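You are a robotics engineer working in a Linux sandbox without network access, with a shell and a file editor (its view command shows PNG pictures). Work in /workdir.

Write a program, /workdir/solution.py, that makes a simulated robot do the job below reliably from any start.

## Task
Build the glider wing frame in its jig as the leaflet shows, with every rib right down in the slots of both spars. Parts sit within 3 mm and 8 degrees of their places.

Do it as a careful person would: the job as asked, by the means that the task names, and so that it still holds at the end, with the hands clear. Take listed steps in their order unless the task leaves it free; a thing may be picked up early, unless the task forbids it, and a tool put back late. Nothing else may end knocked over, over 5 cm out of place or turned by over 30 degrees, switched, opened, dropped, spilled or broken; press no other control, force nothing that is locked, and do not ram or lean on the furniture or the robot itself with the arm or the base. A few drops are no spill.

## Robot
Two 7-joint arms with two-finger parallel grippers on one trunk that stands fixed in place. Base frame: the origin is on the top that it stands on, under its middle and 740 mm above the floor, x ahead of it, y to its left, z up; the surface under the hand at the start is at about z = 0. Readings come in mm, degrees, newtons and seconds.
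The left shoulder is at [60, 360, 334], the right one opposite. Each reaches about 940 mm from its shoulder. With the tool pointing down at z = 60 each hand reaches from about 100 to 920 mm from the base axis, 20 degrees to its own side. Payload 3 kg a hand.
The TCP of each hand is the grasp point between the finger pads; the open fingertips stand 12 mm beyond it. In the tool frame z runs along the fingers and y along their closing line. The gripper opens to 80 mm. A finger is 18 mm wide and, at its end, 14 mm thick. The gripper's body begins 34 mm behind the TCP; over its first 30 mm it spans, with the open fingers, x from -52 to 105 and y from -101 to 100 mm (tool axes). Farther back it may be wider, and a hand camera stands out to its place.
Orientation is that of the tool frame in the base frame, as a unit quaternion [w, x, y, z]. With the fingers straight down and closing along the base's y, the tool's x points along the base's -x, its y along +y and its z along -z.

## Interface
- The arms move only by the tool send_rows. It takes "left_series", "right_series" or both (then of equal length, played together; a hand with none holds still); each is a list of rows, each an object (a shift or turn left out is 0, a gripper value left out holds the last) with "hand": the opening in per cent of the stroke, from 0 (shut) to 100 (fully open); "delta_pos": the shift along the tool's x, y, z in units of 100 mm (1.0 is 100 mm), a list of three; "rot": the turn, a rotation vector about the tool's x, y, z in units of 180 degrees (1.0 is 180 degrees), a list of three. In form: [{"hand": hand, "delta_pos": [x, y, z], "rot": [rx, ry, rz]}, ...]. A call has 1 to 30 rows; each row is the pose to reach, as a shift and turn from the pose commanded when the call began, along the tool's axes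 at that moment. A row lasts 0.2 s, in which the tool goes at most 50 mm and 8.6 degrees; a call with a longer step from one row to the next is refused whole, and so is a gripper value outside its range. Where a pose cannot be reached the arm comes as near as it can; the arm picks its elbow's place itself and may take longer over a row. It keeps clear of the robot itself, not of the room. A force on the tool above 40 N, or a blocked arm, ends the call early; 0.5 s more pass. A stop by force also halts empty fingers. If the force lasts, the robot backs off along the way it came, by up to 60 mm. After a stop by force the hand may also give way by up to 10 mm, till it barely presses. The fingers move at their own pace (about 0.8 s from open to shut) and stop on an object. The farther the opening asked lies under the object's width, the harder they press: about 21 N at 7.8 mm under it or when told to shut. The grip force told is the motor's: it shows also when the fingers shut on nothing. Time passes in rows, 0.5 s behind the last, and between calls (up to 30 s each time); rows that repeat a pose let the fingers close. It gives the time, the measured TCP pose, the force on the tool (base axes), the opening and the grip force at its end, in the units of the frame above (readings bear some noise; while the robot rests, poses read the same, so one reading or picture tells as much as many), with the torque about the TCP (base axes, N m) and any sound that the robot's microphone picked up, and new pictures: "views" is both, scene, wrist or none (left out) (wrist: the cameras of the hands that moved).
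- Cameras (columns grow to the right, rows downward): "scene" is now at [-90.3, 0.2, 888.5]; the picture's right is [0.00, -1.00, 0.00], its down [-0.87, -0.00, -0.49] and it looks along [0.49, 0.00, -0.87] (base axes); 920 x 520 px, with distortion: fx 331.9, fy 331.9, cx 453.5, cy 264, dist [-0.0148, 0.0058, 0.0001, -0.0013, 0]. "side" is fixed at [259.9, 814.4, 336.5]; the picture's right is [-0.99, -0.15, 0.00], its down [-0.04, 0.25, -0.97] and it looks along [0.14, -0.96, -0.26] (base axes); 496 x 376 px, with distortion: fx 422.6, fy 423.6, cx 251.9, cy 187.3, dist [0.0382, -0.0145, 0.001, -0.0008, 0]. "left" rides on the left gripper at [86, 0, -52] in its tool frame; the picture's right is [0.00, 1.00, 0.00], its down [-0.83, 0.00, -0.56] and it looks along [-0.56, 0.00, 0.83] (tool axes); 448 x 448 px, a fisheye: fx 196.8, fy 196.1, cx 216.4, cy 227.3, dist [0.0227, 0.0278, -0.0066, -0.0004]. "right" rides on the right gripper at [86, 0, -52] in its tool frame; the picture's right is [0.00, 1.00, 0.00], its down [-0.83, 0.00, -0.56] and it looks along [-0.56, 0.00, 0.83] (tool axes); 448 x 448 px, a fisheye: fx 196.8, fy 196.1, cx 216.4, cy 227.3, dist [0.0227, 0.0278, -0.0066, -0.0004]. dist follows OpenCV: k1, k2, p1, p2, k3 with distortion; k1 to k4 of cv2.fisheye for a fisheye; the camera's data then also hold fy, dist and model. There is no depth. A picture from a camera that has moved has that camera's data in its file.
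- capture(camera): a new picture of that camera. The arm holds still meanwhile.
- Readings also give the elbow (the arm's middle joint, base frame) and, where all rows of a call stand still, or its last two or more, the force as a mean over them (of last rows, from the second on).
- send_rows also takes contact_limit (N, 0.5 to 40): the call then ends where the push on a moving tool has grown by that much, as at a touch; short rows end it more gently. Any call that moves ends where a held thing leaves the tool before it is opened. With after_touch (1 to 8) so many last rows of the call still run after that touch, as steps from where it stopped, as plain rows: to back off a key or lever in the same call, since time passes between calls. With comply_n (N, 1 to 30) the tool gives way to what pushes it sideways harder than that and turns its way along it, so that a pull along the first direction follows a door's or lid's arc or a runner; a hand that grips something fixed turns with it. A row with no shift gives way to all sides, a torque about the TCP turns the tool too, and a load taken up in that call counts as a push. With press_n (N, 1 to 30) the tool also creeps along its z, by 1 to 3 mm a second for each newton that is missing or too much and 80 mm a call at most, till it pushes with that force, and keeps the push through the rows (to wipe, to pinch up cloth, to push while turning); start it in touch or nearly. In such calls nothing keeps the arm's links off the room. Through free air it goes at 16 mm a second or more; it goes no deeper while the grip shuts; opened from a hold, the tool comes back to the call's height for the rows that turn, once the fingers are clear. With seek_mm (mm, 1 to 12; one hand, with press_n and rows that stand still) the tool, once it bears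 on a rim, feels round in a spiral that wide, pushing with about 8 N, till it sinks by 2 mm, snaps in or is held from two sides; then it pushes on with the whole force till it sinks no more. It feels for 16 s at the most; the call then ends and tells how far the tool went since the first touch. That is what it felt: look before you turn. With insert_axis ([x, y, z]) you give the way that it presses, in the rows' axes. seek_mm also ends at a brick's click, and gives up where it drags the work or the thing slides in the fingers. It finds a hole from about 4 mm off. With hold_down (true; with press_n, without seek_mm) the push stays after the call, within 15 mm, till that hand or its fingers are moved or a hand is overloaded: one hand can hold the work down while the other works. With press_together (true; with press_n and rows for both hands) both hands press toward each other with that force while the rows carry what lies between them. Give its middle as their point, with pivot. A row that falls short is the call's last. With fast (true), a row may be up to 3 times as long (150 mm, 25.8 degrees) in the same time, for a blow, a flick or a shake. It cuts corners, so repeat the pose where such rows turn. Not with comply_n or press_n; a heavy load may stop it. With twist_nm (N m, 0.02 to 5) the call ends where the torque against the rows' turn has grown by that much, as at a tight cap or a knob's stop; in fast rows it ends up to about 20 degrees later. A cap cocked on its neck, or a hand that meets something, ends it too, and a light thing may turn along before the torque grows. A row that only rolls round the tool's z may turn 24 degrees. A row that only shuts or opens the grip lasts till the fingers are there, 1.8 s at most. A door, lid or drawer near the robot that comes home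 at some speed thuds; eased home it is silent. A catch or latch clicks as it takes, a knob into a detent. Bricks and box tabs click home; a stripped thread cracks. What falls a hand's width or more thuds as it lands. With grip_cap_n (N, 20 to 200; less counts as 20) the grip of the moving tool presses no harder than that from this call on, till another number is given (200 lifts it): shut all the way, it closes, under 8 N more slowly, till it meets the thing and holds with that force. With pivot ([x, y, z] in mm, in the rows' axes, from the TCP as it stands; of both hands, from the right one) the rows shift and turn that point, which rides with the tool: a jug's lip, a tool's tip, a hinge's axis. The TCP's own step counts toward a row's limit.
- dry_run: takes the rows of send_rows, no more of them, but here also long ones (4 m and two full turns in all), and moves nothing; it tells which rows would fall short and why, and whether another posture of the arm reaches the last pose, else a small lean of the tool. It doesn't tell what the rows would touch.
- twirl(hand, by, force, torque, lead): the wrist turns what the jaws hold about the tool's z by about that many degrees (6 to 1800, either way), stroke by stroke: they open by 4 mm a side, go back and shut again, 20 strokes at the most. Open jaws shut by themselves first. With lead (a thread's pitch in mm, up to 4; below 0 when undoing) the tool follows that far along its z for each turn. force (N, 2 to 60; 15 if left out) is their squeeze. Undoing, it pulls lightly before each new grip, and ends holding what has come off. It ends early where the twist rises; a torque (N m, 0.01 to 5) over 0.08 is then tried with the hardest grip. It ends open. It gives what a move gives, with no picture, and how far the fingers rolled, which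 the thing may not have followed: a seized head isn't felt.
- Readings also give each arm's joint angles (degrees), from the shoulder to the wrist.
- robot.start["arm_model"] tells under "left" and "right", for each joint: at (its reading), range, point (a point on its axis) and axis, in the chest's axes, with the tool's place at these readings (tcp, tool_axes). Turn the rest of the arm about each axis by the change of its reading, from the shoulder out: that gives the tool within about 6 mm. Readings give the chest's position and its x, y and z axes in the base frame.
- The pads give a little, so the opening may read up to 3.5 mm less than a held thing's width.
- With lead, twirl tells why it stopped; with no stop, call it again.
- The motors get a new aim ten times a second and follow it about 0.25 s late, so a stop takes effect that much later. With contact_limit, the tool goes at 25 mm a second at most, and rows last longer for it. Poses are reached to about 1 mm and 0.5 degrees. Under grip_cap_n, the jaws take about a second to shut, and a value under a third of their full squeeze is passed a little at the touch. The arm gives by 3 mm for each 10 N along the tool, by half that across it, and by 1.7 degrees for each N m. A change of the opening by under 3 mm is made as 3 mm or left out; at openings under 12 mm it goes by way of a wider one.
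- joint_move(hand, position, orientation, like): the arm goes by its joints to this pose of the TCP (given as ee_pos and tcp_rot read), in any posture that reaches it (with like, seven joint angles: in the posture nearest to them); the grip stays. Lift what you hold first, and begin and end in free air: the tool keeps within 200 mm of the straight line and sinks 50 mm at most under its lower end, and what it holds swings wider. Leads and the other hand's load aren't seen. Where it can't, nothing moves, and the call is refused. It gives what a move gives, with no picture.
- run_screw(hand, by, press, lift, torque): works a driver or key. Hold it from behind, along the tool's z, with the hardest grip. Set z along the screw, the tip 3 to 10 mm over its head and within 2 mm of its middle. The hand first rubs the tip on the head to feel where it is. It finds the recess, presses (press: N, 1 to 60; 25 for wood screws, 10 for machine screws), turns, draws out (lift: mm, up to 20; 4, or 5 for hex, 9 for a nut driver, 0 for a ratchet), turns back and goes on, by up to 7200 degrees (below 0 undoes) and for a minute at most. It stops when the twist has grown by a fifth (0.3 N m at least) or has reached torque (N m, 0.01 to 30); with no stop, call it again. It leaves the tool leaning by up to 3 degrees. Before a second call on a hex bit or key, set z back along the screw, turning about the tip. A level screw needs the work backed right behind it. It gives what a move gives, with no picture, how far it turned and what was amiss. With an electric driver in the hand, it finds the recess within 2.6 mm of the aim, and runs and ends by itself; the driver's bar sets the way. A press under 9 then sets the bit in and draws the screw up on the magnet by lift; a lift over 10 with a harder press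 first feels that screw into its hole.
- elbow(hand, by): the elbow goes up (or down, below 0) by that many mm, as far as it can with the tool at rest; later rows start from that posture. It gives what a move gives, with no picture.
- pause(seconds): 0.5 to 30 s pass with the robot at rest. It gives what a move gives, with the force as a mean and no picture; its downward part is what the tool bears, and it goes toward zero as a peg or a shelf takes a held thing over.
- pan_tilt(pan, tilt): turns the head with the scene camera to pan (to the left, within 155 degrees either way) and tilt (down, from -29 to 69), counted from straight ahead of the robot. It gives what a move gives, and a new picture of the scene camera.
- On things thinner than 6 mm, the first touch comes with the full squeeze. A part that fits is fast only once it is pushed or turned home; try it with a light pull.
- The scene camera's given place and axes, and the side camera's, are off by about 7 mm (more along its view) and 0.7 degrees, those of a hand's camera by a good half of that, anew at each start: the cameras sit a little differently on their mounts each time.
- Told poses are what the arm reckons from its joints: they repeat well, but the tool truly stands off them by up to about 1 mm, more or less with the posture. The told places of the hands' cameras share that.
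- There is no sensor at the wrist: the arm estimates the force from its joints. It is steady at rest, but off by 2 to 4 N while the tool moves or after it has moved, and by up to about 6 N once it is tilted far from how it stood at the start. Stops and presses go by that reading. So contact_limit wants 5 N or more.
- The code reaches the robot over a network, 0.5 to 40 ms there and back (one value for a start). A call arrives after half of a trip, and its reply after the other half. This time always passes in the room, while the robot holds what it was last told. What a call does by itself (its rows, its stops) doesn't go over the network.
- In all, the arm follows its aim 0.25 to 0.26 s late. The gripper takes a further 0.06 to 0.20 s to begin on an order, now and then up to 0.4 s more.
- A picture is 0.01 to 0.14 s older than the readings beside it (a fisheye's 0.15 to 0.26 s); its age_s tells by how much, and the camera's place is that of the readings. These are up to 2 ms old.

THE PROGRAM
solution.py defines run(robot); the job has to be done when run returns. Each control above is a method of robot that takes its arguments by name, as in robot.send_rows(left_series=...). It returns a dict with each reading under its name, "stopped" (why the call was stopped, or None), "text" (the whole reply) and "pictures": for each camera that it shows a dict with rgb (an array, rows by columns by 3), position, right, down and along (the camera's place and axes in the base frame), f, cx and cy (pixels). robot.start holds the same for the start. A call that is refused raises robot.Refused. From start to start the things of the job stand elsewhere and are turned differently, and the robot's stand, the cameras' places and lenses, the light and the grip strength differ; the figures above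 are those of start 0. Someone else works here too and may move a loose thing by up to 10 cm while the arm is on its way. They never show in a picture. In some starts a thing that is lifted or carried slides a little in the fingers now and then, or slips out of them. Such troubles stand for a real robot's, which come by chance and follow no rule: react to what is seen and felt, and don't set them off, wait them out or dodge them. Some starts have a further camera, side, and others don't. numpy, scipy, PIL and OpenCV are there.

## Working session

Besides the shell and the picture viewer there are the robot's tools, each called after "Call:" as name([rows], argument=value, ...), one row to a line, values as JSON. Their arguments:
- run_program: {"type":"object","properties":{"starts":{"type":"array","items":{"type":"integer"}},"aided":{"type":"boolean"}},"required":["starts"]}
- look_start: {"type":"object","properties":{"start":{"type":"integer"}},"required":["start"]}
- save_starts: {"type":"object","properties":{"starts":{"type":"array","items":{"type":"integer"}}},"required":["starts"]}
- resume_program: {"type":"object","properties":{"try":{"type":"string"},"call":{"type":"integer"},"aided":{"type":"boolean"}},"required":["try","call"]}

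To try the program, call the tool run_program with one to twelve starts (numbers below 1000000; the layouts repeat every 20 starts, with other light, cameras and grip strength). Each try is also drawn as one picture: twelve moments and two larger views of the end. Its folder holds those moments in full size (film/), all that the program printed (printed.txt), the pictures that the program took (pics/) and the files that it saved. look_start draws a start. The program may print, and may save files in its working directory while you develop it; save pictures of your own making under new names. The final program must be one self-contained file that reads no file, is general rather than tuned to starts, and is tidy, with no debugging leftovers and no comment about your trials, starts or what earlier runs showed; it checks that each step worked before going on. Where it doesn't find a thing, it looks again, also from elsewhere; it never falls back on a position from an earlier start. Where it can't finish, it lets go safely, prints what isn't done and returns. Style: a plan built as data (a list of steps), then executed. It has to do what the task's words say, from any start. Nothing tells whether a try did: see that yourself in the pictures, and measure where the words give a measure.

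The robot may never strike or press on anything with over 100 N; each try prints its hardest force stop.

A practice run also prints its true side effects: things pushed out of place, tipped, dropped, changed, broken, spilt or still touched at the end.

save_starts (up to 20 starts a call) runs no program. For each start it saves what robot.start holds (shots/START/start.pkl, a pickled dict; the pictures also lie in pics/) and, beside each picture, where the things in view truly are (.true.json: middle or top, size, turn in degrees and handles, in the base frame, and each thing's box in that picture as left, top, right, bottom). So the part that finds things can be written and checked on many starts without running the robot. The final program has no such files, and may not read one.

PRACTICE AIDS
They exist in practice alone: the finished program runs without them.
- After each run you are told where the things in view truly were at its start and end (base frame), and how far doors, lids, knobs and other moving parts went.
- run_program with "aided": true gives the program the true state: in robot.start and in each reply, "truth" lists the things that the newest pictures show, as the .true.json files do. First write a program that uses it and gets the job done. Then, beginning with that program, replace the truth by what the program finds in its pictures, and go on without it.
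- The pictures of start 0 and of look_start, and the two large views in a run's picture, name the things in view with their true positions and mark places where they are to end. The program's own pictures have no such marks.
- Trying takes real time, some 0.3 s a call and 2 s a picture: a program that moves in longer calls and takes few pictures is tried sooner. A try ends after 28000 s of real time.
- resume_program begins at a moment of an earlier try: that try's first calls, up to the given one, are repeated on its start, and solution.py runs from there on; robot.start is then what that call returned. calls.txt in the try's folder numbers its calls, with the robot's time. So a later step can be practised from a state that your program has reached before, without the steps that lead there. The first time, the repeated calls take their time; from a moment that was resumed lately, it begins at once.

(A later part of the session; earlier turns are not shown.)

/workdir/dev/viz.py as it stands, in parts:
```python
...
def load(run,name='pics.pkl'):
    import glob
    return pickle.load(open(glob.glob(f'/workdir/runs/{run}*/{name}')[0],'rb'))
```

```bash
cd /workdir && cat src/e_bench.py src/f_plan.py
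```

```text
# ---------------------------------------------------------------- finding, taking and fitting parts

HEAD_TURNS = [(0, 0), (18, -4), (-18, -4), (0, -12)]
SEARCH = [(0, 0), (1.2, 0), (-1.2, 0), (0, 1.5), (0, -1.5), (2.5, 0), (-2.5, 0)]


@dataclass
class Grasp:
    """How to take a part: the tool's pose, the way up from there, and the part's pose in the tool."""
    tool: Pose
    up: np.ndarray
    held: Pose
    opening: float

    @property
    def ready(self):
        return self.tool.shifted(45 * self.up)


class Bench:
    """What is known of the bench, and the skills for working at it."""

    def __init__(self, robot):
        self.robot = robot
        self.left, self.right = Arm(robot, 'left'), Arm(robot, 'right')
        self.head_error = Pose()
        self.jig = self.leaflet = None
        self.loose = {kind: [] for kind in KINDS}
        self.seated = []

    # -- what stands where

    def fitted(self):
        """The parts already in their seats, as bodies."""
        return [(kind.shape, self.jig * seat) for kind, seat in self.seated]

    def fixed(self):
        return [(JIG_SHAPE, self.jig), (LEAFLET_SHAPE, self.leaflet)] + self.fitted()

    def lookalikes(self):
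        """What has the colours of loose parts but is none."""
        return [(JIG_RIM, self.jig), (LEAFLET_SHAPE, self.leaflet)] + self.fitted()

    def missing(self, kind):
        return kind.count - sum(other is kind for other, _ in self.seated)

    def bodies(self, without=None):
        """All that can hide a part or be knocked, but for the loose part with the pose without."""
        loose = [(kind.shape, pose) for kind, poses in self.loose.items() for pose in poses[:self.missing(kind)] if pose is not without]
        return self.fixed() + loose

    def room(self, arm, tool, points, bodies):
        """How far these points of the tool stay from everything, up to 20 mm; less where the pose strains the arm."""
        return min(clearance(tool(points), bodies + [(KEEP_OUT, self.jig)]), 20 - 10 * arm.strain(tool))

    # -- moving about

    def travel(self, arm, goal, opening=None):
        """Takes the hand to the goal by the first of several ways that keeps clear, else by the clearest."""
        def raised(pose):
            return pose.shifted(max(0, 120 - pose.p[2]) * Z)

        def in_aisle(pose):
            return raised(pose).shifted((175 - self.jig.inv()(pose.p)[0]) * self.jig.R @ X)

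        start, bodies = arm.aim, self.bodies()
        points = np.r_[HAND_POINTS, finger_points(max(arm.gap, opening or 0))[::5]]
        if arm.kind:
            points = np.r_[points, arm.held(arm.kind.shape.points[::3])]
        halfway = Pose((in_aisle(start).p + in_aisle(goal).p) / 2, attitude((heading(start) + heading(goal)) / 2))
        enough = min(self.room(arm, pose, points, bodies) for pose in (start, goal)) - 1
        best = (-np.inf, None)
        for way in ([goal], [raised(start), raised(goal), goal], [raised(start), in_aisle(start), halfway, in_aisle(goal), raised(goal), goal]):
            room = min(self.room(arm, pose, points, bodies) for a, b in zip([start] + way, way) for pose in between(a, b, 25, 15))
            best = max(best, (room, way), key=lambda option: option[0])
            if room >= enough:
                break
        arm.move(*best[1], pace=30 if arm.kind else 45, opening=opening)

    def parking(self, arm):
        return self.jig * Pose((265, 340 * arm.sign, 250), attitude())

    def park(self, *arms):
        for arm in arms:
            if arm.aim.off(self.parking(arm))[0] > 10:
                self.travel(arm, self.parking(arm))

    def draw_back(self):
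        """Takes both hands from where they began, first toward the robot and then to the sides."""
        for arm in (self.left, self.right):
            arm.move(arm.aim.shifted((min(0, 500 - arm.aim.p[0]), 0, 20)), self.parking(arm), opening=22)

    # -- the head's camera

    def head_views(self, first=0):
        """Pictures from the head, each time turned another way."""
        middle = self.jig((150, 0, 0)) if self.jig else 400 * X
        for pan, tilt in HEAD_TURNS[first:] + HEAD_TURNS[:first]:
            reply = self.robot.pan_tilt(pan=float(np.degrees(np.arctan2(middle[1], middle[0] + 90)) + pan), tilt=62 + tilt)
            view = View(reply['pictures']['scene'])
            view.pose = view.pose * self.head_error
            yield view

    def spot_jig(self):
        """A view from the head that shows the jig, and the jig's pose in it."""
        for view in self.head_views():
            for _, rough in sweep([view], GREEN, JIG_PATTERN, [], (450, 0), 400, 3, np.arange(-90, 90, 1.5), (BOARD_HEIGHT,))[:2]:
                pose, share = fit_lines(JIG_LINES, rough, [view], [], (5, 5, 0, 0, 0, 2), np.zeros(6), (3, 2))
                if share > 0.45:
                    return view, pose
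        raise Trouble('the jig is not to be seen')

    def find_jig(self):
        self.jig = self.spot_jig()[1]

    def find_leaflet(self):
        for view in self.head_views():
            for score, pose in sweep([view], INK, LEAFLET_PATTERN, [(JIG_SHAPE, self.jig)], (550, 0), 300, 2, range(-45, 46))[:1]:
                if score > 0.45:
                    self.leaflet = pose
                    return
        raise Trouble('the leaflet is not to be seen')

    def calibrate_head(self):
        """Corrects the head's camera till it sees the jig where the hands' cameras do."""
        view, seen = self.spot_jig()
        told, view.pose = view.pose, self.jig * seen.inv() * view.pose
        fit_lines(JIG_LINES, self.jig, [view], [], np.zeros(6), (7, 7, 10, 0.5, 0.5, 0.5), (2, 2))
        self.head_error = self.head_error * told.inv() * view.pose

    def take_stock(self, turn_number=0):
        """Lists for each kind the places where the head's camera sees such a part, the likeliest first."""
        view = next(self.head_views(turn_number % len(HEAD_TURNS)))
        masks = self.fixed()
        for kind in filter(self.missing, KINDS):
            yaws = np.arange(-90, 90 if kind.reversible else 270, 1.5)
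            self.loose[kind] = []
            for score, pose in sweep([view], kind.paint, kind.pattern, masks, self.jig((170, 0, 0)), 430, 3, yaws, (0 if kind is SADDLE else 8,)):
                taken = [(kind.shape, other) for other in self.loose[kind]] + [(KEEP_OUT, self.jig)]
                if score > 0.3 and clearance(pose([kind.middle]), taken) > 10:
                    self.loose[kind].append(pose if abs(pose.yaw) <= 90 else kind.turned(pose, 180))

    # -- the hands' cameras

    def calibrate(self, side):
        """Shows the jig's lines to a hand's camera from several sides: this fixes both the camera and the jig."""
        arm = getattr(self, side)
        for height in (90, 125):
            views = []
            for yaw, pitch in ((-55, 25), (0, 14), (90, 28), (90, -15)):
                R = attitude(-arm.sign * yaw, pitch)
                self.travel(arm, self.jig * Pose((45, 0, height) + turn(Z, -arm.sign * yaw) @ (pitch + 20, 0, 0), R))
                views.append(arm.look())
            yaws = self.jig.yaw + np.arange(-4, 4.1, 0.5)
            for _, rough in sweep(views, GREEN, JIG_PATTERN, [], self.jig.p, 50, 1.5, yaws, (BOARD_HEIGHT,))[:1]:
                pose, share = fit_lines(JIG_LINES, rough, views, [], (10, 10, 2, 0, 0, 2), (4, 4, 4, 0.5, 0.5, 0.5), (12, 6, 3, 2))
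                if share > 0.6:
                    arm.mount = arm.pose.inv() * views[-1].pose
                    if arm is self.left:
                        self.jig = Pose((*pose.p[:2], BOARD_HEIGHT), pose.R)
                    arm.correct(self.jig.p - pose.p)
                    self.park(arm)
                    return
        raise Trouble(f"the {side} hand's camera does not make out the jig's lines")

    def viewpoint(self, arm, kind, pose):
        """A pose of the tool from which its camera sees the whole part, from above and from one side."""
        points, bodies, cover = np.r_[HAND_POINTS, finger_points(arm.gap)[::5]], self.bodies(), hand_cover(arm.gap)
        part, options = pose(kind.shape.points[::7]), []
        for yaw, pitch, side, height in itertools.product(range(0, 360, 45), (0, 14), (75, -75), (140, 175)):
            R = attitude(pose.yaw + yaw, pitch)
            tool = Pose(pose(kind.middle + side * Y) + height * Z - R @ arm.mount.p, R)
            camera = tool * arm.mount
            seen = (unit(part - camera.p) @ camera.R[:, 2] > 0.55) & ~hidden(part, camera.p, [(cover, tool)])
            cost = 30 * (1 - seen.mean()) + 0.03 * (height - 140) + 0.01 * arm.twist(tool) + 0.005 * np.linalg.norm(tool.p - self.jig((100, 0, 0)))
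            options.append((self.room(arm, tool, points, bodies) - cost, tool))
        merit, tool = max(options, key=lambda option: option[0])
        if merit < 0:
            raise Trouble(f'there is no room to look at the {kind.name}')
        return tool

    def match(self, kind, pose, views, others):
        """Fits an upright part that stands within a few mm of the pose. Returns its pose and how well it fits."""
        yaw = 600 / kind.length
        for spans, blur in (((8, 5, 7, 0, 0, yaw), 1.5), ((3, 1.5, 2.5, 0, 0, yaw / 3), 1), ((12, 0, 0, 0, 0, 0), 1)):
            pose = align(kind.painted, kind.paint, pose, views, others + [(kind.shape, pose)], spans, blur)
        return refine(kind.shape, pose, views, others, (2, 2, 2, 0.5, 0.2, 2))

    def recognise(self, kind, view, near, others):
        """The pose of the part that the view shows within a hand's width or so of the place near."""
        yaws = np.arange(0, 180 if kind.reversible else 360, 1.0)
        peaks = sweep([view], kind.paint, kind.pattern, self.lookalikes(), near(kind.middle), 170, 2, yaws, (0, 8))[:2]
        turns = (0, 90) if kind is SADDLE else (0,) if kind.reversible else (0, 180)
        fits = [self.match(kind, kind.turned(start, yaw), [view], others) for start in [near] + [peak for _, peak in peaks] for yaw in turns]
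        pose, share = max(fits, key=lambda fit: fit[1])
        if share < 0.45:
            raise Trouble(f'the {kind.name} is not where it seemed to be')
        return pose

    # -- taking a part

    def plan_grasp(self, arm, kind, pose, seat, others):
        """The grasp with enough room, both here and at the seat, that leans least; None if there is none."""
        options = []
        frame = self.fixed()
        for way, (rank, (pitch, roll)), opening in itertools.product(kind.twins(pose), enumerate(kind.leans), kind.openings):
            held = Pose(kind.grip * Z, attitude(0, pitch)).inv()
            tipped = Pose(way.p + kind.width / 2 * abs(np.sin(np.radians(roll))) * Z, turn(Z, way.yaw) @ turn(X, roll))
            grasp = Grasp(tipped * held.inv(), tipped.R @ Z, held, opening)
            hand = min(self.room(arm, tool, HAND_POINTS, others) for tool in (grasp.tool, grasp.ready))
            hand = min(hand, self.room(arm, self.seat_for(arm, kind, seat, held) * held.inv(), HAND_POINTS, frame))
            fingers = clearance(grasp.tool(finger_points(opening)), others + [(kind.shape, pose)])
            room = min(hand / 10, fingers / 2.5, 1)
            options.append((room - 0.005 * rank - 1e-4 * arm.twist(grasp.tool), grasp))
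        merit, grasp = max(options, key=lambda option: option[0])
        return grasp if merit > 0.25 else None

    def seat_for(self, arm, kind, seat, held):
        """The part's pose in its seat, the way round that suits the arm."""
        return min(kind.twins(self.jig * seat), key=lambda pose: arm.twist(pose * held.inv()))

    def pick(self, kind, seat):
        """Takes a loose part of the kind, if there are two the one that lies across the jig from the seat."""
        places = self.loose[kind]
        if not places:
            raise Trouble(f'no {kind.name} is to be seen')
        index = min(range(len(places[:self.missing(kind)])), key=lambda n: self.jig.inv()(places[n].p)[1] * seat.p[1])
        arm = self.right if self.jig.inv()(places[index](kind.middle))[1] < -150 else self.left
        self.park(self.left if arm is self.right else self.right)
        others = self.bodies(without=places[index])
        for _ in range(4):
            rough = places[index]
            self.travel(arm, self.viewpoint(arm, kind, rough), kind.openings[0])
            aside = arm.look()
            places[index] = pose = self.recognise(kind, aside, rough, others)
            if np.linalg.norm(pose(kind.middle) - rough(kind.middle)) > 40:
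                continue
            grasp = self.plan_grasp(arm, kind, pose, seat, others)
            if not grasp:
                raise Trouble(f'there is no room to take the {kind.name}')
            self.travel(arm, grasp.ready, grasp.opening)
            pose, share = self.match(kind, pose, [aside, arm.look()], others)
            grasp = self.plan_grasp(arm, kind, pose, seat, others)
            if share > 0.45 and grasp:
                places[index] = pose
                self.take(arm, kind, grasp)
                del places[index]
                return arm
        raise Trouble(f'the {kind.name} does not stay where it was seen')

    def take(self, arm, kind, grasp):
        self.travel(arm, grasp.ready, grasp.opening)
        try:
            arm.move(grasp.tool, pace=10, contact_limit=12)
            arm.grip(0)
            if not -3 < arm.gap - kind.width < 1.5:
                arm.grip(grasp.opening)
                raise Trouble(f'the fingers have missed the {kind.name}')
        except Trouble:
            arm.move(grasp.ready, pace=15)
            raise
        slip = grasp.held.to(arm.pose.inv() * grasp.tool * grasp.held)
        arm.kind, arm.held = kind, grasp.held.nudged(slip * (1, 0, 1, 0, 1, 0))
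        arm.move(arm.aim.shifted(15 * grasp.up), pace=5)
        arm.move(grasp.ready, pace=15)

    # -- fitting a part

    def line_up(self, arm, seat, height):
        """Holds the part this high over its seat and measures both in one picture.

        Returns the pose in which the tool has the part in its seat.
        """
        kind, frame = arm.kind, self.fitted()
        seat = self.jig.inv() * self.seat_for(arm, kind, seat, arm.held)
        over = (self.jig * seat * arm.held.inv()).shifted(height * Z)
        self.travel(arm, over.shifted(25 * Z))
        arm.move(over, pace=10, contact_limit=12)
        view = arm.look()
        expected, freedom = arm.pose * arm.held, (1, 0.4, 0.7, 0.5, 1, 0.3)
        slid = align(kind.painted, kind.paint, expected, [view], [(kind.shape, expected)], (9, 0, 6, 0, 7, 0))
        (pose, share), (other, other_share) = (refine(kind.shape, start, [view], frame, freedom) for start in (expected, slid))
        pose = other if other_share > share + 0.06 else pose
        arm.held = arm.pose.inv() * pose
        jig = self.jig
        if len(frame) >= 2:
            jig, _ = refine(joined([(kind.shape, at) for kind, at in self.seated]), jig, [view], [(kind.shape, pose)], (1, 1, 0.3, 0, 0, 0.2))
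        return jig * seat * arm.held.inv()

    def insert(self, arm, seat, clear, depth, good, force):
        """Lowers the held part from the height clear toward depth, feeling about where it sticks above good."""
        for _ in range(3):
            home = self.line_up(arm, seat, clear + 8)
            height = clear
            for offset in SEARCH:
                over = home.shifted(self.jig.R @ (*offset, 0))
                arm.move(over.shifted((height + 2) * Z), pace=3) if offset == (0, 0) else arm.send([over.shifted((height + 2) * Z)] * 2)
                height = arm.press(over, depth, force)
                if height < good:
                    return
            arm.send(between(arm.aim, home.shifted((clear + 30) * Z), 5, 8))
        raise Trouble(f'the {arm.kind.name} does not go into its seat')

    def let_go(self, arm, rise):
        opening, arm.kind = max(13, arm.kind.width + 5), None
        arm.grip(opening)
        arm.move(arm.aim.shifted(rise * Z), pace=15)

    def lay(self, kind, seat, clear, force):
        """Fits a spar, the tube or the saddle, which goes home while it is held."""
        arm = self.pick(kind, seat)
        self.insert(arm, seat, clear, -3, 1.5, force)
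        self.let_go(arm, 50)
        self.seated.append((kind, seat))
        self.check(arm, kind, seat)

    def slot_in(self, kind, seat):
        """Fits a rib: held nose down, it is started in the main spar's slot, and then pressed home."""
        arm = self.pick(kind, seat)
        self.insert(arm, seat * Pose(R=turn(Y, -3.5)), 20, 5.5, 6.8, 18)
        self.let_go(arm, 20)
        self.seated.append((kind, seat))
        self.press_home(arm, kind, seat, 10)

    def press_home(self, arm, kind, seat, proud):
        """Presses a rib, which stands up to proud mm high, into both spars in turn with the shut fingertips."""
        outline = kind.shape.points[:, ::2]

        def press(x, above, goal, force):
            under = outline[np.abs(outline[:, 0] - x) < 9]
            tips = self.jig * seat * Pose((x, 0, (under[:, 1] + np.tan(np.radians(10)) * (under[:, 0] - x)).max()), attitude(0, 10))
            home = tips.nudged((0, 0, -12, 0, 0, 0))
            over = Pose((*home.p[:2], BOARD_HEIGHT + outline[:, 1].max() + 12 + proud + 8), home.R)
            if arm.aim.off(over)[0] > 100:
                self.travel(arm, over.shifted(20 * Z), 0)
            arm.move(over, pace=25, opening=0)
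            arm.move(home.shifted((above + 2) * Z), pace=4)
            height = arm.press(home, goal, force, rows=4)
            arm.move(over, pace=10)
            return height

        rear = press(REAR_AT, proud, 2.5, 20) if proud > 5 else proud
        main = min(proud, 6)
        for force in (20, 28, 32):
            main = press(-5, main + 1, -3, force)
            rear = press(REAR_AT, rear + 1, -3, force)
            if max(main, rear) < 1.4:
                break
        arm.move(arm.aim.shifted(30 * Z))
        if not all(-2 < height < 2.2 for height in (main, rear)):
            raise Trouble(f'the {kind.name} stands {main:.1f} mm high at the main spar and {rear:.1f} mm at the rear one')

    def press_ribs(self):
        """Feels that each rib is still right down, and presses it again."""
        self.park(self.right)
        for kind, seat in sorted((part for part in self.seated if not part[0].reversible), key=lambda part: part[1].p[1]):
            self.press_home(self.left, kind, seat, 4)

    def check(self, arm, kind, seat):
        """Looks whether a fitted part is in its seat."""
        pose = self.jig * seat
        self.travel(arm, self.viewpoint(arm, kind, pose))
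        view, others = arm.look(), [(other.shape, self.jig * at) for other, at in self.seated if at is not seat]
        start = align(kind.painted, kind.paint, pose, [view], others + [(kind.shape, pose)], (6, 0, 0, 0, 0, 0))
        seen, share = refine(kind.shape, start, [view], others, (2, 0.7, 0.5, 1, 0.3, 0.3))
        if share < 0.2 or (pose.off(seen) > (4, 4)).any():
            raise Trouble(f'the {kind.name} is not in its seat')

    def hands_clear(self):
        self.park(self.left, self.right)


# ---------------------------------------------------------------- the job


def along_span(x, z):
    return Pose((x, 0, z), turn(Z, 90))


PLAN = [
    ('find the jig', Bench.find_jig, {}),
    ('draw the hands back', Bench.draw_back, {}),
    ('find the leaflet', Bench.find_leaflet, {}),
    ("calibrate the left hand's camera", Bench.calibrate, {'side': 'left'}),
    ("calibrate the right hand's camera", Bench.calibrate, {'side': 'right'}),
    ("calibrate the head's camera", Bench.calibrate_head, {}),
    ('measure where the leaflet stands', Bench.find_leaflet, {}),
    ('find the parts', Bench.take_stock, {}),
    ('rear spar into the jig', Bench.lay, {'kind': REAR_SPAR, 'seat': along_span(REAR_AT, 0), 'clear': 12, 'force': 12}),
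    ('main spar into the jig', Bench.lay, {'kind': MAIN_SPAR, 'seat': along_span(0, 0), 'clear': 12, 'force': 12}),
    *[(f'{side} {kind.name} into both spars', Bench.slot_in, {'kind': kind, 'seat': Pose(sign * station * Y)})
      for kind, station in zip((ORANGE_RIB, WHITE_RIB, BLUE_RIB), STATIONS) for side, sign in (('right', -1), ('left', 1))],
    ('every rib right down', Bench.press_ribs, {}),
    ('carbon tube into the notches', Bench.lay, {'kind': TUBE, 'seat': along_span(TUBE_AT, TUBE_SEAT), 'clear': 14, 'force': 12}),
    ('servo saddle astride the rear spar', Bench.lay, {'kind': SADDLE, 'seat': along_span(REAR_AT, 0), 'clear': 25, 'force': 20}),
    ('hands clear', Bench.hands_clear, {}),
]


def run(robot):
    bench = Bench(robot)
    for number, (name, skill, arguments) in enumerate(PLAN):
        try:
            skill(bench, **arguments)
        except (Trouble, robot.Refused) as trouble:
            print(f'{name}: {trouble}')
            print('Not done:', '; '.join(step[0] for step in PLAN[number:]))
            return
    print('The wing frame is built.')
```

```bash
cd /workdir && cat dev/log.py dev/dv.py dev/tr.py dev/mk.py; ls dev runs | head -80
```

```text
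# ---- dev logging (not part of the final program)
import pickle, time, traceback
np.set_printoptions(suppress=True, precision=2, linewidth=220)
_F = None; _ev = []; _T = [0.0]
def LOG(*a):
    print('%6.1f' % _T[0], *a, file=_F, flush=True)
def _p(pose): return '%s%s' % (pose.p.round(1), np.degrees(Rotation.from_matrix(pose.R).as_euler('xyz')).round(1))
class Spy:
    def __init__(s, robot):
        s.r, s.start, s.Refused, s.known, s.n, s.trace = robot, robot.start, robot.Refused, [], 0, None; s.see(robot.start)
    def see(s, r):
        from scipy.optimize import linear_sum_assignment as lsa
        T = [t for t in (r.get('truth') or []) if any(w in t['name'] for w in ('spar', 'rib', 'tube', 'saddle', 'leaflet', 'carton'))]
        pairs = {}
        if T and s.known:
            C = np.array([[np.linalg.norm(np.array(t['centre']) - k['centre']) + (1e5 if k['name'] != t['name'] else 0) + 20 * abs(max(k['size']) - max(t['size'])) for k in s.known] for t in T])
            pairs = {i: j for i, j in zip(*lsa(C)) if C[i, j] < 1e4}
        for i, t in enumerate(T):
            if i not in pairs: s.known.append(dict(t)); continue
            k = s.known[pairs[i]]; c = np.array(t['centre'])
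            if np.linalg.norm(c - k['centre']) > 2.5 or abs(t['tilt'] - k['tilt']) > 5:
                near = min(np.linalg.norm(c - r[h + '_ee_pos']) for h in ('left', 'right')) if 'left_ee_pos' in r else 0
                if near > 60 or t['tilt'] > 30: LOG('   !! moved', t['name'], k['centre'], k['yaw'], '->', t['centre'], t['yaw'], t['tilt'])
                k.update(t)
    def __getattr__(s, name):
        def f(**kw):
            r = getattr(s.r, name)(**kw); s.n += 1; _T[0] = r.get('t', _T[0]); s.see(r)
            extra = [l for l in r['text'].split('\n') if any(w in l for w in ('leant', 'short', 'sound', 'thud', 'heard', 'left the', 'slid', 'slip', 'click')) and 'truth' not in l]
            if extra or r['stopped']: LOG('   ## call', s.n, r['stopped'], extra)
            for h in ('left', 'right'):
                if h + '_series' in kw: print(s.n, h, r['t'], r[h + '_ee_pos'], r[h + '_tcp_rot'], 'elbow', r[h + '_elbow'], r[h + '_joint angles'], r[h + '_force'], r[h + '_finger_gap'], file=_G)
            if getattr(s, 'trace', None) is not None: s.trace.append(r)
            return r
        return f
def _wrap(owner, name, after):
    old = owner[name] if isinstance(owner, dict) else getattr(owner, name)
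    def new(*a, **k):
        out = old(*a, **k); after(out, *a, **k); return out
    owner.__setitem__(name, new) if isinstance(owner, dict) else setattr(owner, name, new)
_views = []
def _keep(v):
    if not any(v is w for w in _views): _views.append(v)
    return [i for i, w in enumerate(_views) if w is v][0]
def _kname(shape): return next((k.name for k in KINDS if shape is k.shape), 'frame')
def _refined(out, shape, pose, views, others, freedom, *a):
    LOG('    refine', _kname(shape), 'v', [_keep(v) for v in views], _p(out[0]), 'step', pose.to(out[0]), 'share %.2f' % out[1])
    _ev.append((_kname(shape), [_keep(v) for v in views], (pose.p, pose.R), (out[0].p, out[0].R), [(_kname(s), p.p, p.R) for s, p in others if _kname(s) != 'frame']))
_wrap(globals(), 'refine', _refined)
_wrap(globals(), 'fit_lines', lambda out, lines, pose, views, *a: LOG('    lines v', [_keep(v) for v in views], _p(out[0]), 'step', pose.to(out[0]), 'share %.2f' % out[1]))
_wrap(Bench, 'plan_grasp', lambda g, *a: LOG('    grasp', g and (_p(g.tool * Pose(R=turn(Y, 180))), g.opening)))
_wrap(Bench, 'take', lambda o, b, arm, kind, g: LOG('  took', kind.name, 'gap', arm.gap, 'slip', g.held.to(arm.held), 'call', b.robot.n))
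_wrap(Bench, 'line_up', lambda home, b, arm, *a: LOG('  home', _p(home * Pose(R=turn(Y, 180))), 'gap', arm.gap, 'call', b.robot.n))
_wrap(Bench, 'take_stock', lambda o, b, *a: [LOG('  stock', k.name, [(*p.p[:2].round().tolist(), round(p.yaw)) for p in b.loose[k][:4]]) for k in KINDS])
_wrap(Bench, 'find_leaflet', lambda o, b: LOG('  leaflet', _p(b.leaflet)))
_wrap(Arm, 'correct', lambda o, arm, sh: LOG('  bias', arm.bias, 'mount', _p(arm.mount)))
_press = Arm.press
def _press2(arm, home, goal, force, rows=2):
    arm.robot.trace = tr = []; f0 = arm.push
    try: h = _press(arm, home, goal, force, rows)
    finally: arm.robot.trace = None
    P = [np.array(r[arm.side + '_ee_pos']) + arm.bias - home.p for r in tr]
    LOG('    press %.0f,%.0f -> %.1f |' % (home.p[0], home.p[1], h), ' '.join('%.1f/%.0f' % (p[2], r[arm.side + '_force'][2] - f0) for p, r in zip(P, tr)), '| xy', P[-2][:2] if len(P) > 1 else '')
    return h
Arm.press = _press2
_init = Trouble.__init__
def _tr(self, text): LOG('TROUBLE', text); _init(self, text)
Trouble.__init__ = _tr
def _named(name, skill):
    def f(b, **k): LOG('STEP', name, 'call', b.robot.n, 'cpu %.0f' % time.process_time()); return getattr(b, skill.__name__)(**k)
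    return f
_NAMES = {n: getattr(Bench, n) for n in dir(Bench) if callable(getattr(Bench, n))}
def _skill(s):
    return s
PLAN = [(n, _named(n, s), a) for n, s, a in PLAN]
_run = run
def run(robot):
    global _F, _G
    _F, _G = open('log.txt', 'w'), open('trace.txt', 'w', buffering=1)
    try: _run(Spy(robot))
    except Exception: LOG(traceback.format_exc()); raise
    finally:
        LOG('END cpu %.0f' % time.process_time())
        pickle.dump(dict(ev=_ev, views=[dict(rgb=v.rgb, p=v.pose.p, R=v.pose.R, focal=v.focal, centre=v.centre, dist=v.dist, fisheye=v.fisheye,
            tool=(v.covers[0][1].p, v.covers[0][1].R, 2 * (-v.covers[0][0].prisms[0].high[1] + 0.3)) if v.covers else None) for v in _views]), open('dev.pkl', 'wb'))
import sys,glob,pickle; sys.path.insert(0,'/workdir/dev')
import mk
from viz import save
exec(mk.src('f'))
np.set_printoptions(suppress=True,precision=2,linewidth=200)
KN={k.name:k for k in KINDS}
def loadrun(run):
    D=pickle.load(open(glob.glob(f'/workdir/runs/{run}*/dev.pkl')[0],'rb')); V=[]
    for d in D['views']:
        v=View(dict(position=d['p'],right=d['R'][:,0],down=d['R'][:,1],along=d['R'][:,2],f=d['focal'][0],fy=d['focal'][1],cx=d['centre'][0],cy=d['centre'][1],dist=d['dist'],model='fisheye' if d['fisheye'] else '',rgb=d['rgb']))
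        if d['tool']: v.tool=Pose(*d['tool'][:2]); v.gap=d['tool'][2]; v.covers=[(hand_cover(v.gap),v.tool)]
        V.append(v)
    EV=[(n,vs,Pose(*a),Pose(*b),[(KN[k].shape,Pose(p,R)) for k,p,R in o]) for n,vs,a,b,o in D['ev']]
    return V,EV
def draw(v,items=(),k=2,gain=1.0,others=[],im=None,crop=None):
    im=np.clip(cv2.resize(v.rgb if im is None else im,None,fx=k,fy=k,interpolation=cv2.INTER_CUBIC)*gain,0,255).astype(np.uint8)
    for (shape,pose),col in zip(items,[(255,0,0),(0,255,0),(0,255,255),(255,0,255)]*9):
        px,_,_,rim=seen_edges(shape,pose,v,others)
        for p in px: cv2.circle(im,tuple(((p+.5)*k-.5).round().astype(int).tolist()),0 if k<3 else 1,col,-1)
    if crop: im=im[crop[0]*k:crop[1]*k,crop[2]*k:crop[3]*k]
    return np.ascontiguousarray(im[::-1,::-1]) if v.fisheye else im
def like(v,paint,masks=[]): return np.repeat((255*v.likeness(paint)*(.25+.75*v.uncovered(masks))+40*(1-v.uncovered(masks)))[...,None],3,2).astype(np.uint8)
def P(pose): return '%s%s' % (pose.p.round(1), np.degrees(Rotation.from_matrix(pose.R).as_euler('xyz')).round(1))
import sys,re,glob,numpy as np
from scipy.spatial.transform import Rotation as R
last={}
for l in open(glob.glob(f'/workdir/runs/{sys.argv[1]}*/trace.txt')[0]):
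    n,h,t=l.split()[:3]; a=[np.array(eval(x)) for x in re.findall(r'\[[^\]]*\]',l)]
    if len(sys.argv)>2 and h!=sys.argv[2]: continue
    if h in last and np.linalg.norm(last[h]-a[0])<60: continue
    last[h]=a[0]; e=(R.from_quat([*a[1][1:],a[1][0]])*R.from_euler('y',180,degrees=True)).as_euler('ZYX',degrees=True)
    print(n,h[0],*[' '.join('%d'%round(v) for v in x)+' |' for x in (a[0],e,a[2],a[3])])
import glob,sys
def src(upto='z'):
    return ''.join(open(f).read() for f in sorted(glob.glob('/workdir/src/?_*.py')) if f.split('/')[-1][0]<=upto)
if __name__=='__main__':
    s=src()
    if len(sys.argv)>1: s+='\n\n'+''.join(open('/workdir/dev/'+f).read() for f in sys.argv[1:])
    open('/workdir/solution.py','w').write(s.rstrip('\n')+'\n'); print(len(s.split('\n')),'lines')
dev:
base.py
cal0.py
cc.py
colstat.py
core.py
dv.py
e20.py
e24.py
e28.py
he0L.pkl
he0left.pkl
he0right.pkl
lib0.py
lib1.py
log.py
mk.py
prof.py
prof2.py
t1.py
t2.py
t3.py
t4.py
t5.py
t_find.py
tr.py
viz.py
vz.py

runs:
002_start1
003_start0
004_start0
005_start0
006_start0
007_start0
008_start0
009_start0
010_start0
011_start0
012_start0
013_start0
014_start0
015_start0
016_start0
017_start0
018_start0
019_start0
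020_start0
021_start0
022_start0
023_start0
024_start0
025_start0
026_start0
026_start1
026_start2
026_start3
027_start10
027_start11
027_start12
027_start13
027_start14
027_start15
027_start4
027_start5
027_start6
027_start7
027_start8
027_start9
028_start0
029_start0
030_start0
031_start0
032_start0
033_start0
```

```bash
cd /workdir && python dev/tr.py 033 right; echo; python dev/tr.py 033 left | head -50; tail -30 runs/033*/log.txt | cut -c1-220
```

```text
3 r 514 -381 259 | 1 0 0 | 84 -365 660 | 1 -10 -3 142 0 48 -3 |
14 r 324 -92 98 | -55 25 0 | 140 -297 645 | 23 4 19 156 56 29 45 |
18 r 300 -7 99 | 90 28 0 | 179 -233 610 | 36 18 25 133 -25 58 -11 |
22 r 518 -395 259 | 0 0 0 | 94 -308 655 | -51 -14 46 141 13 50 -14 |
126 r 375 -253 87 | 88 14 0 | 146 -342 649 | -46 2 65 162 -36 26 -36 |
128 r 334 -401 83 | 0 14 0 | 125 -341 654 | -56 -6 52 168 7 29 -12 |

2 l 508 298 259 | 0 0 0 | 82 356 660 | 6 -11 1 142 1 48 8 |
5 l 316 -6 98 | 56 25 0 | 166 266 628 | 27 12 25 147 53 24 58 |
9 l 293 -92 99 | -90 28 0 | 202 183 569 | 42 30 26 114 -25 68 -7 |
13 l 520 286 259 | 0 0 0 | 87 300 654 | -41 -13 50 140 13 50 0 |
26 l 478 -59 87 | 0 14 0 | 318 293 522 | 2 44 44 108 -26 52 58 |
31 l 483 -55 25 | -90 0 8 | 336 295 497 | 2 49 42 114 -66 38 -1 |
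35 l 316 -56 69 | -90 0 0 | 291 302 557 | -3 37 55 134 -57 37 8 |
51 l 511 -55 91 | 0 14 0 | 328 294 509 | 2 46 44 102 -26 56 56 |
56 l 513 -55 29 | -90 0 23 | 322 272 508 | 9 45 34 113 -84 35 16 |
60 l 254 -55 74 | -90 0 0 | 266 288 577 | 1 32 57 140 -56 33 14 |
76 l 375 95 96 | -89 14 0 | 239 366 607 | -27 25 65 144 -48 47 -10 |
78 l 335 245 83 | 0 14 0 | 148 385 648 | -79 9 95 166 -10 29 26 |
85 l 253 -85 93 | 0 11 0 | 229 258 594 | 13 26 48 137 -19 32 76 |
98 l 318 -84 70 | 0 10 0 | 261 255 569 | 13 32 42 129 -23 35 72 |
106 l 251 -85 70 | 0 10 0 | 236 245 584 | 18 28 43 136 -22 30 78 |
115 l 318 -85 70 | 0 10 0 | 260 254 569 | 14 32 41 129 -23 34 72 |
125 l 520 285 259 | 0 0 0 | 91 318 656 | -30 -10 39 140 9 49 2 |
 124.3     refine orange rib v [18] [407.  241.3   5. ][ -0.   -0.  171.1] step [ 0.04  0.75  0.12 -0.01 -0.   -0.88] share 0.47
 124.3     refine orange rib v [18] [335.2 244.9   8.1][-0.1 -0.  -0. ] step [-0.02 -0.24  0.09 -0.08 -0.03 -0.02] share 0.83
 124.3     grasp ('[335.2 244.8  38.1][ 0. 14. -0.]', 20)
 130.6     refine orange rib v [18, 19] [335.2 244.7   8.3][-0.1 -0.1 -0.1] step [ 0.05 -0.12  0.2  -0.05 -0.09 -0.1 ] share 0.83
 130.6     grasp ('[335.2 244.7  38.3][ 0.  14.  -0.1]', 20)
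 137.7   took orange rib gap 5.9 slip [-0.07  0.   -0.09  0.   -0.01  0.  ] call 84
 143.1     refine orange rib v [20] [254.5 -85.1  38. ][-0.1 -3.7 -0.1] step [-0.26 -0.04  0.34  0.02 -0.29 -0.03] share 0.95
 143.1     refine orange rib v [20] [254.2 -85.1  38.2][-0.1 -3.2 -0.1] step [ 0.06 -0.05  0.16 -0.   -0.22 -0.02] share 0.95
 143.1     refine frame v [20] [254.8 -54.9   9.2][ 0.   0.  -0.1] step [ 0.44  0.13  0.22 -0.   -0.   -0.01] share 0.80
 143.1   home [253.4 -84.9  38.9][-0.  10.8 -0.1] gap 5.9 call 87
 150.6     press 253,-85 -> 4.9 | 19.2/-0 17.2/3 15.6/7 13.2/8 10.9/9 4.9/2 5.1/-1 | xy [0.44 0.55]
 158.1    !! moved main spar [255.0, -55.0, 21.0] -90.0 -> [256.0, -55.0, 19.0] -90.0 6
 160.7    !! moved main spar [256.0, -55.0, 19.0] -90.0 -> [255.0, -55.0, 19.0] -90.0 0
 161.4     press 318,-85 -> 0.9 | 8.8/0 6.0/2 5.2/9 0.9/4 1.6/1 | xy [-0.05  0.36]
 172.1     press 251,-85 -> 0.1 | 5.5/-1 2.9/-0 0.7/2 0.4/9 0.1/21 0.3/1 | xy [ 1.65 -0.27]
 183.1     press 318,-85 -> 0.1 | 1.3/-0 0.3/5 0.3/13 0.1/18 0.1/24 0.5/-1 | xy [ 0.35 -0.44]
 185.1 STEP left orange rib into both spars call 124 cpu 18
 192.7     refine orange rib v [21] [ 334.3 -400.     7.6][ 0.   0.  -0.3] step [-0.15 -0.07  0.06  0.02  0.01  0.02] share 0.76
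 192.7     refine orange rib v [21] [ 405.1 -402.2    3.2][   0.   -0. -178.] step [-0.14 -0.32  0.22  0.02 -0.01  0.15] share 0.29
 192.7     refine orange rib v [21] [ 334.3 -400.     7.6][ 0.   0.  -0.3] step [-0.03  0.23  0.12  0.02  0.01  0.03] share 0.76
 192.7     refine orange rib v [21] [ 410.2 -408.    -6.2][   0.1   -0.  -177.4] step [ 0.08  0.07  0.16  0.07 -0.   -0.22] share 0.28
 192.7     refine orange rib v [21] [ 334.3 -400.1    7.6][ 0.   0.  -0.3] step [-0.04  0.26  0.31  0.02  0.01  0.02] share 0.75
 192.7     refine orange rib v [21] [ 412.5 -399.5   14. ][  -0.    -0.  -176.7] step [ 0.33  0.16  0.29 -0.01 -0.   -0.18] share 0.29
 192.7     grasp ('[ 334.3 -400.    37.6][ 0.  14.  -0.3]', 20)
 198.7     refine orange rib v [21, 22] [ 334.3 -400.2    7.3][-0.   0.1 -0.4] step [ 0.03 -0.23 -0.34 -0.03  0.04 -0.04] share 0.75
 198.7     grasp ('[ 334.3 -400.2   37.3][ 0.  14.  -0.4]', 20)
 201.8    ## call 131 stopped in row 4 (right hand): the arm was blocked (forearm on something outside); the commanded pose is now the measured one ['the right forearm leant on something, up to 25 N']
 201.8 TROUBLE the right hand did not arrive (stopped in row 4 (right hand): the arm was blocked (forearm on something outside); the commanded pose is now the measured one)
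 202.7    ## call 132 None ['the right forearm leant on something, up to 7 N']
 202.7 END cpu 20
```

```bash
cd /workdir && python -c "
import pickle
s=pickle.load(open('shots/0/start.pkl','rb'))
import pprint
pprint.pprint(s['arm_model'],width=200)
print([k for k in s])
"; cat runs/033*/calls.txt | tail -20 | cut -c1-200
```

```text
{'left': {'at': [8.74, 12.41, 4.82, 112.23, -1.27, 55.44, 14.12],
          'axis': [[0.0, 0.0, -1.0], [0.152, 0.9884, 0.0], [-0.2125, 0.0327, -0.9766], [0.2326, 0.9724, -0.0181], [-0.7982, 0.2015, 0.5678], [0.2448, 0.9696, 0.0001], [0.0006, -0.0002, 1.0]],
          'point': [[60.0, 360.0, 0.0], [60.0, 360.0, 0.0], [127.1, 349.7, 308.6], [205.4, 330.6, 291.0], [557.8, 243.5, 140.8], [557.8, 243.5, 140.8], [643.0, 222.0, 33.8]],
          'range': [[-164.0, 164.0], [-99.0, 99.0], [-164.0, 164.0], [6.0, 174.0], [-164.0, 164.0], [-33.0, 179.0], [-209.0, 119.0]],
          'slides': [False, False, False, False, False, False, False],
          'tcp': [643.0, 222.1, -66.2],
          'tool_axes': [[-1.0, 0.0008, 0.0006], [0.0008, 1.0, 0.0002], [-0.0006, 0.0002, -1.0]]},
 'right': {'at': [4.82, 2.63, 3.26, 115.6, -0.17, 61.75, 8.11],
           'axis': [[0.0, 0.0, 1.0], [-0.0841, 0.9965, 0.0], [0.0458, 0.0039, 0.9989], [-0.1406, 0.9901, 0.0026], [0.8721, 0.1251, -0.473], [-0.142, 0.9899, 0.0], [0.0004, 0.0001, -1.0]],
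           'point': [[60.0, -360.0, 0.0], [60.0, -360.0, 0.0], [74.5, -358.8, 315.7], [156.1, -347.2, 311.9], [529.6, -293.9, 203.0], [529.6, -293.9, 203.0], [616.8, -281.4, 96.0]],
           'range': [[-164.0, 164.0], [-99.0, 99.0], [-164.0, 164.0], [6.0, 174.0], [-164.0, 164.0], [-33.0, 179.0], [-209.0, 119.0]],
           'slides': [False, False, False, False, False, False, False],
           'tcp': [616.8, -281.3, -4.0],
           'tool_axes': [[-1.0, -0.0009, -0.0004], [-0.0009, 1.0, 0.0001], [0.0004, 0.0001, -1.0]]}}
['stopped', 'text', 't', 'left_ee_pos', 'left_tcp_rot', 'left_force', 'left_wrist_torque', 'left_finger_gap', 'left_gripper_force', 'left_joint angles', 'left_elbow', 'right_ee_pos', 'right_tcp_rot', 'right_force', 'right_wrist_torque', 'right_finger_gap', 'right_gripper_force', 'right_joint angles', 'right_elbow', 'chest position', 'chest axes', 'head pan, tilt', 'pictures', 'arm_model']
113 172.1 s send_rows
114 173.0 s send_rows
115 174.1 s send_rows
116 175.8 s send_rows
117 177.2 s send_rows
118 178.5 s send_rows
119 179.8 s send_rows
120 181.1 s send_rows
121 182.4 s send_rows
122 183.1 s send_rows
123 184.2 s send_rows
124 185.1 s send_rows
125 188.0 s send_rows
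126 191.8 s send_rows
127 192.7 s send_rows
128 197.8 s send_rows
129 198.7 s send_rows
130 199.9 s send_rows
131 201.8 s send_rows
132 202.7 s send_rows
```

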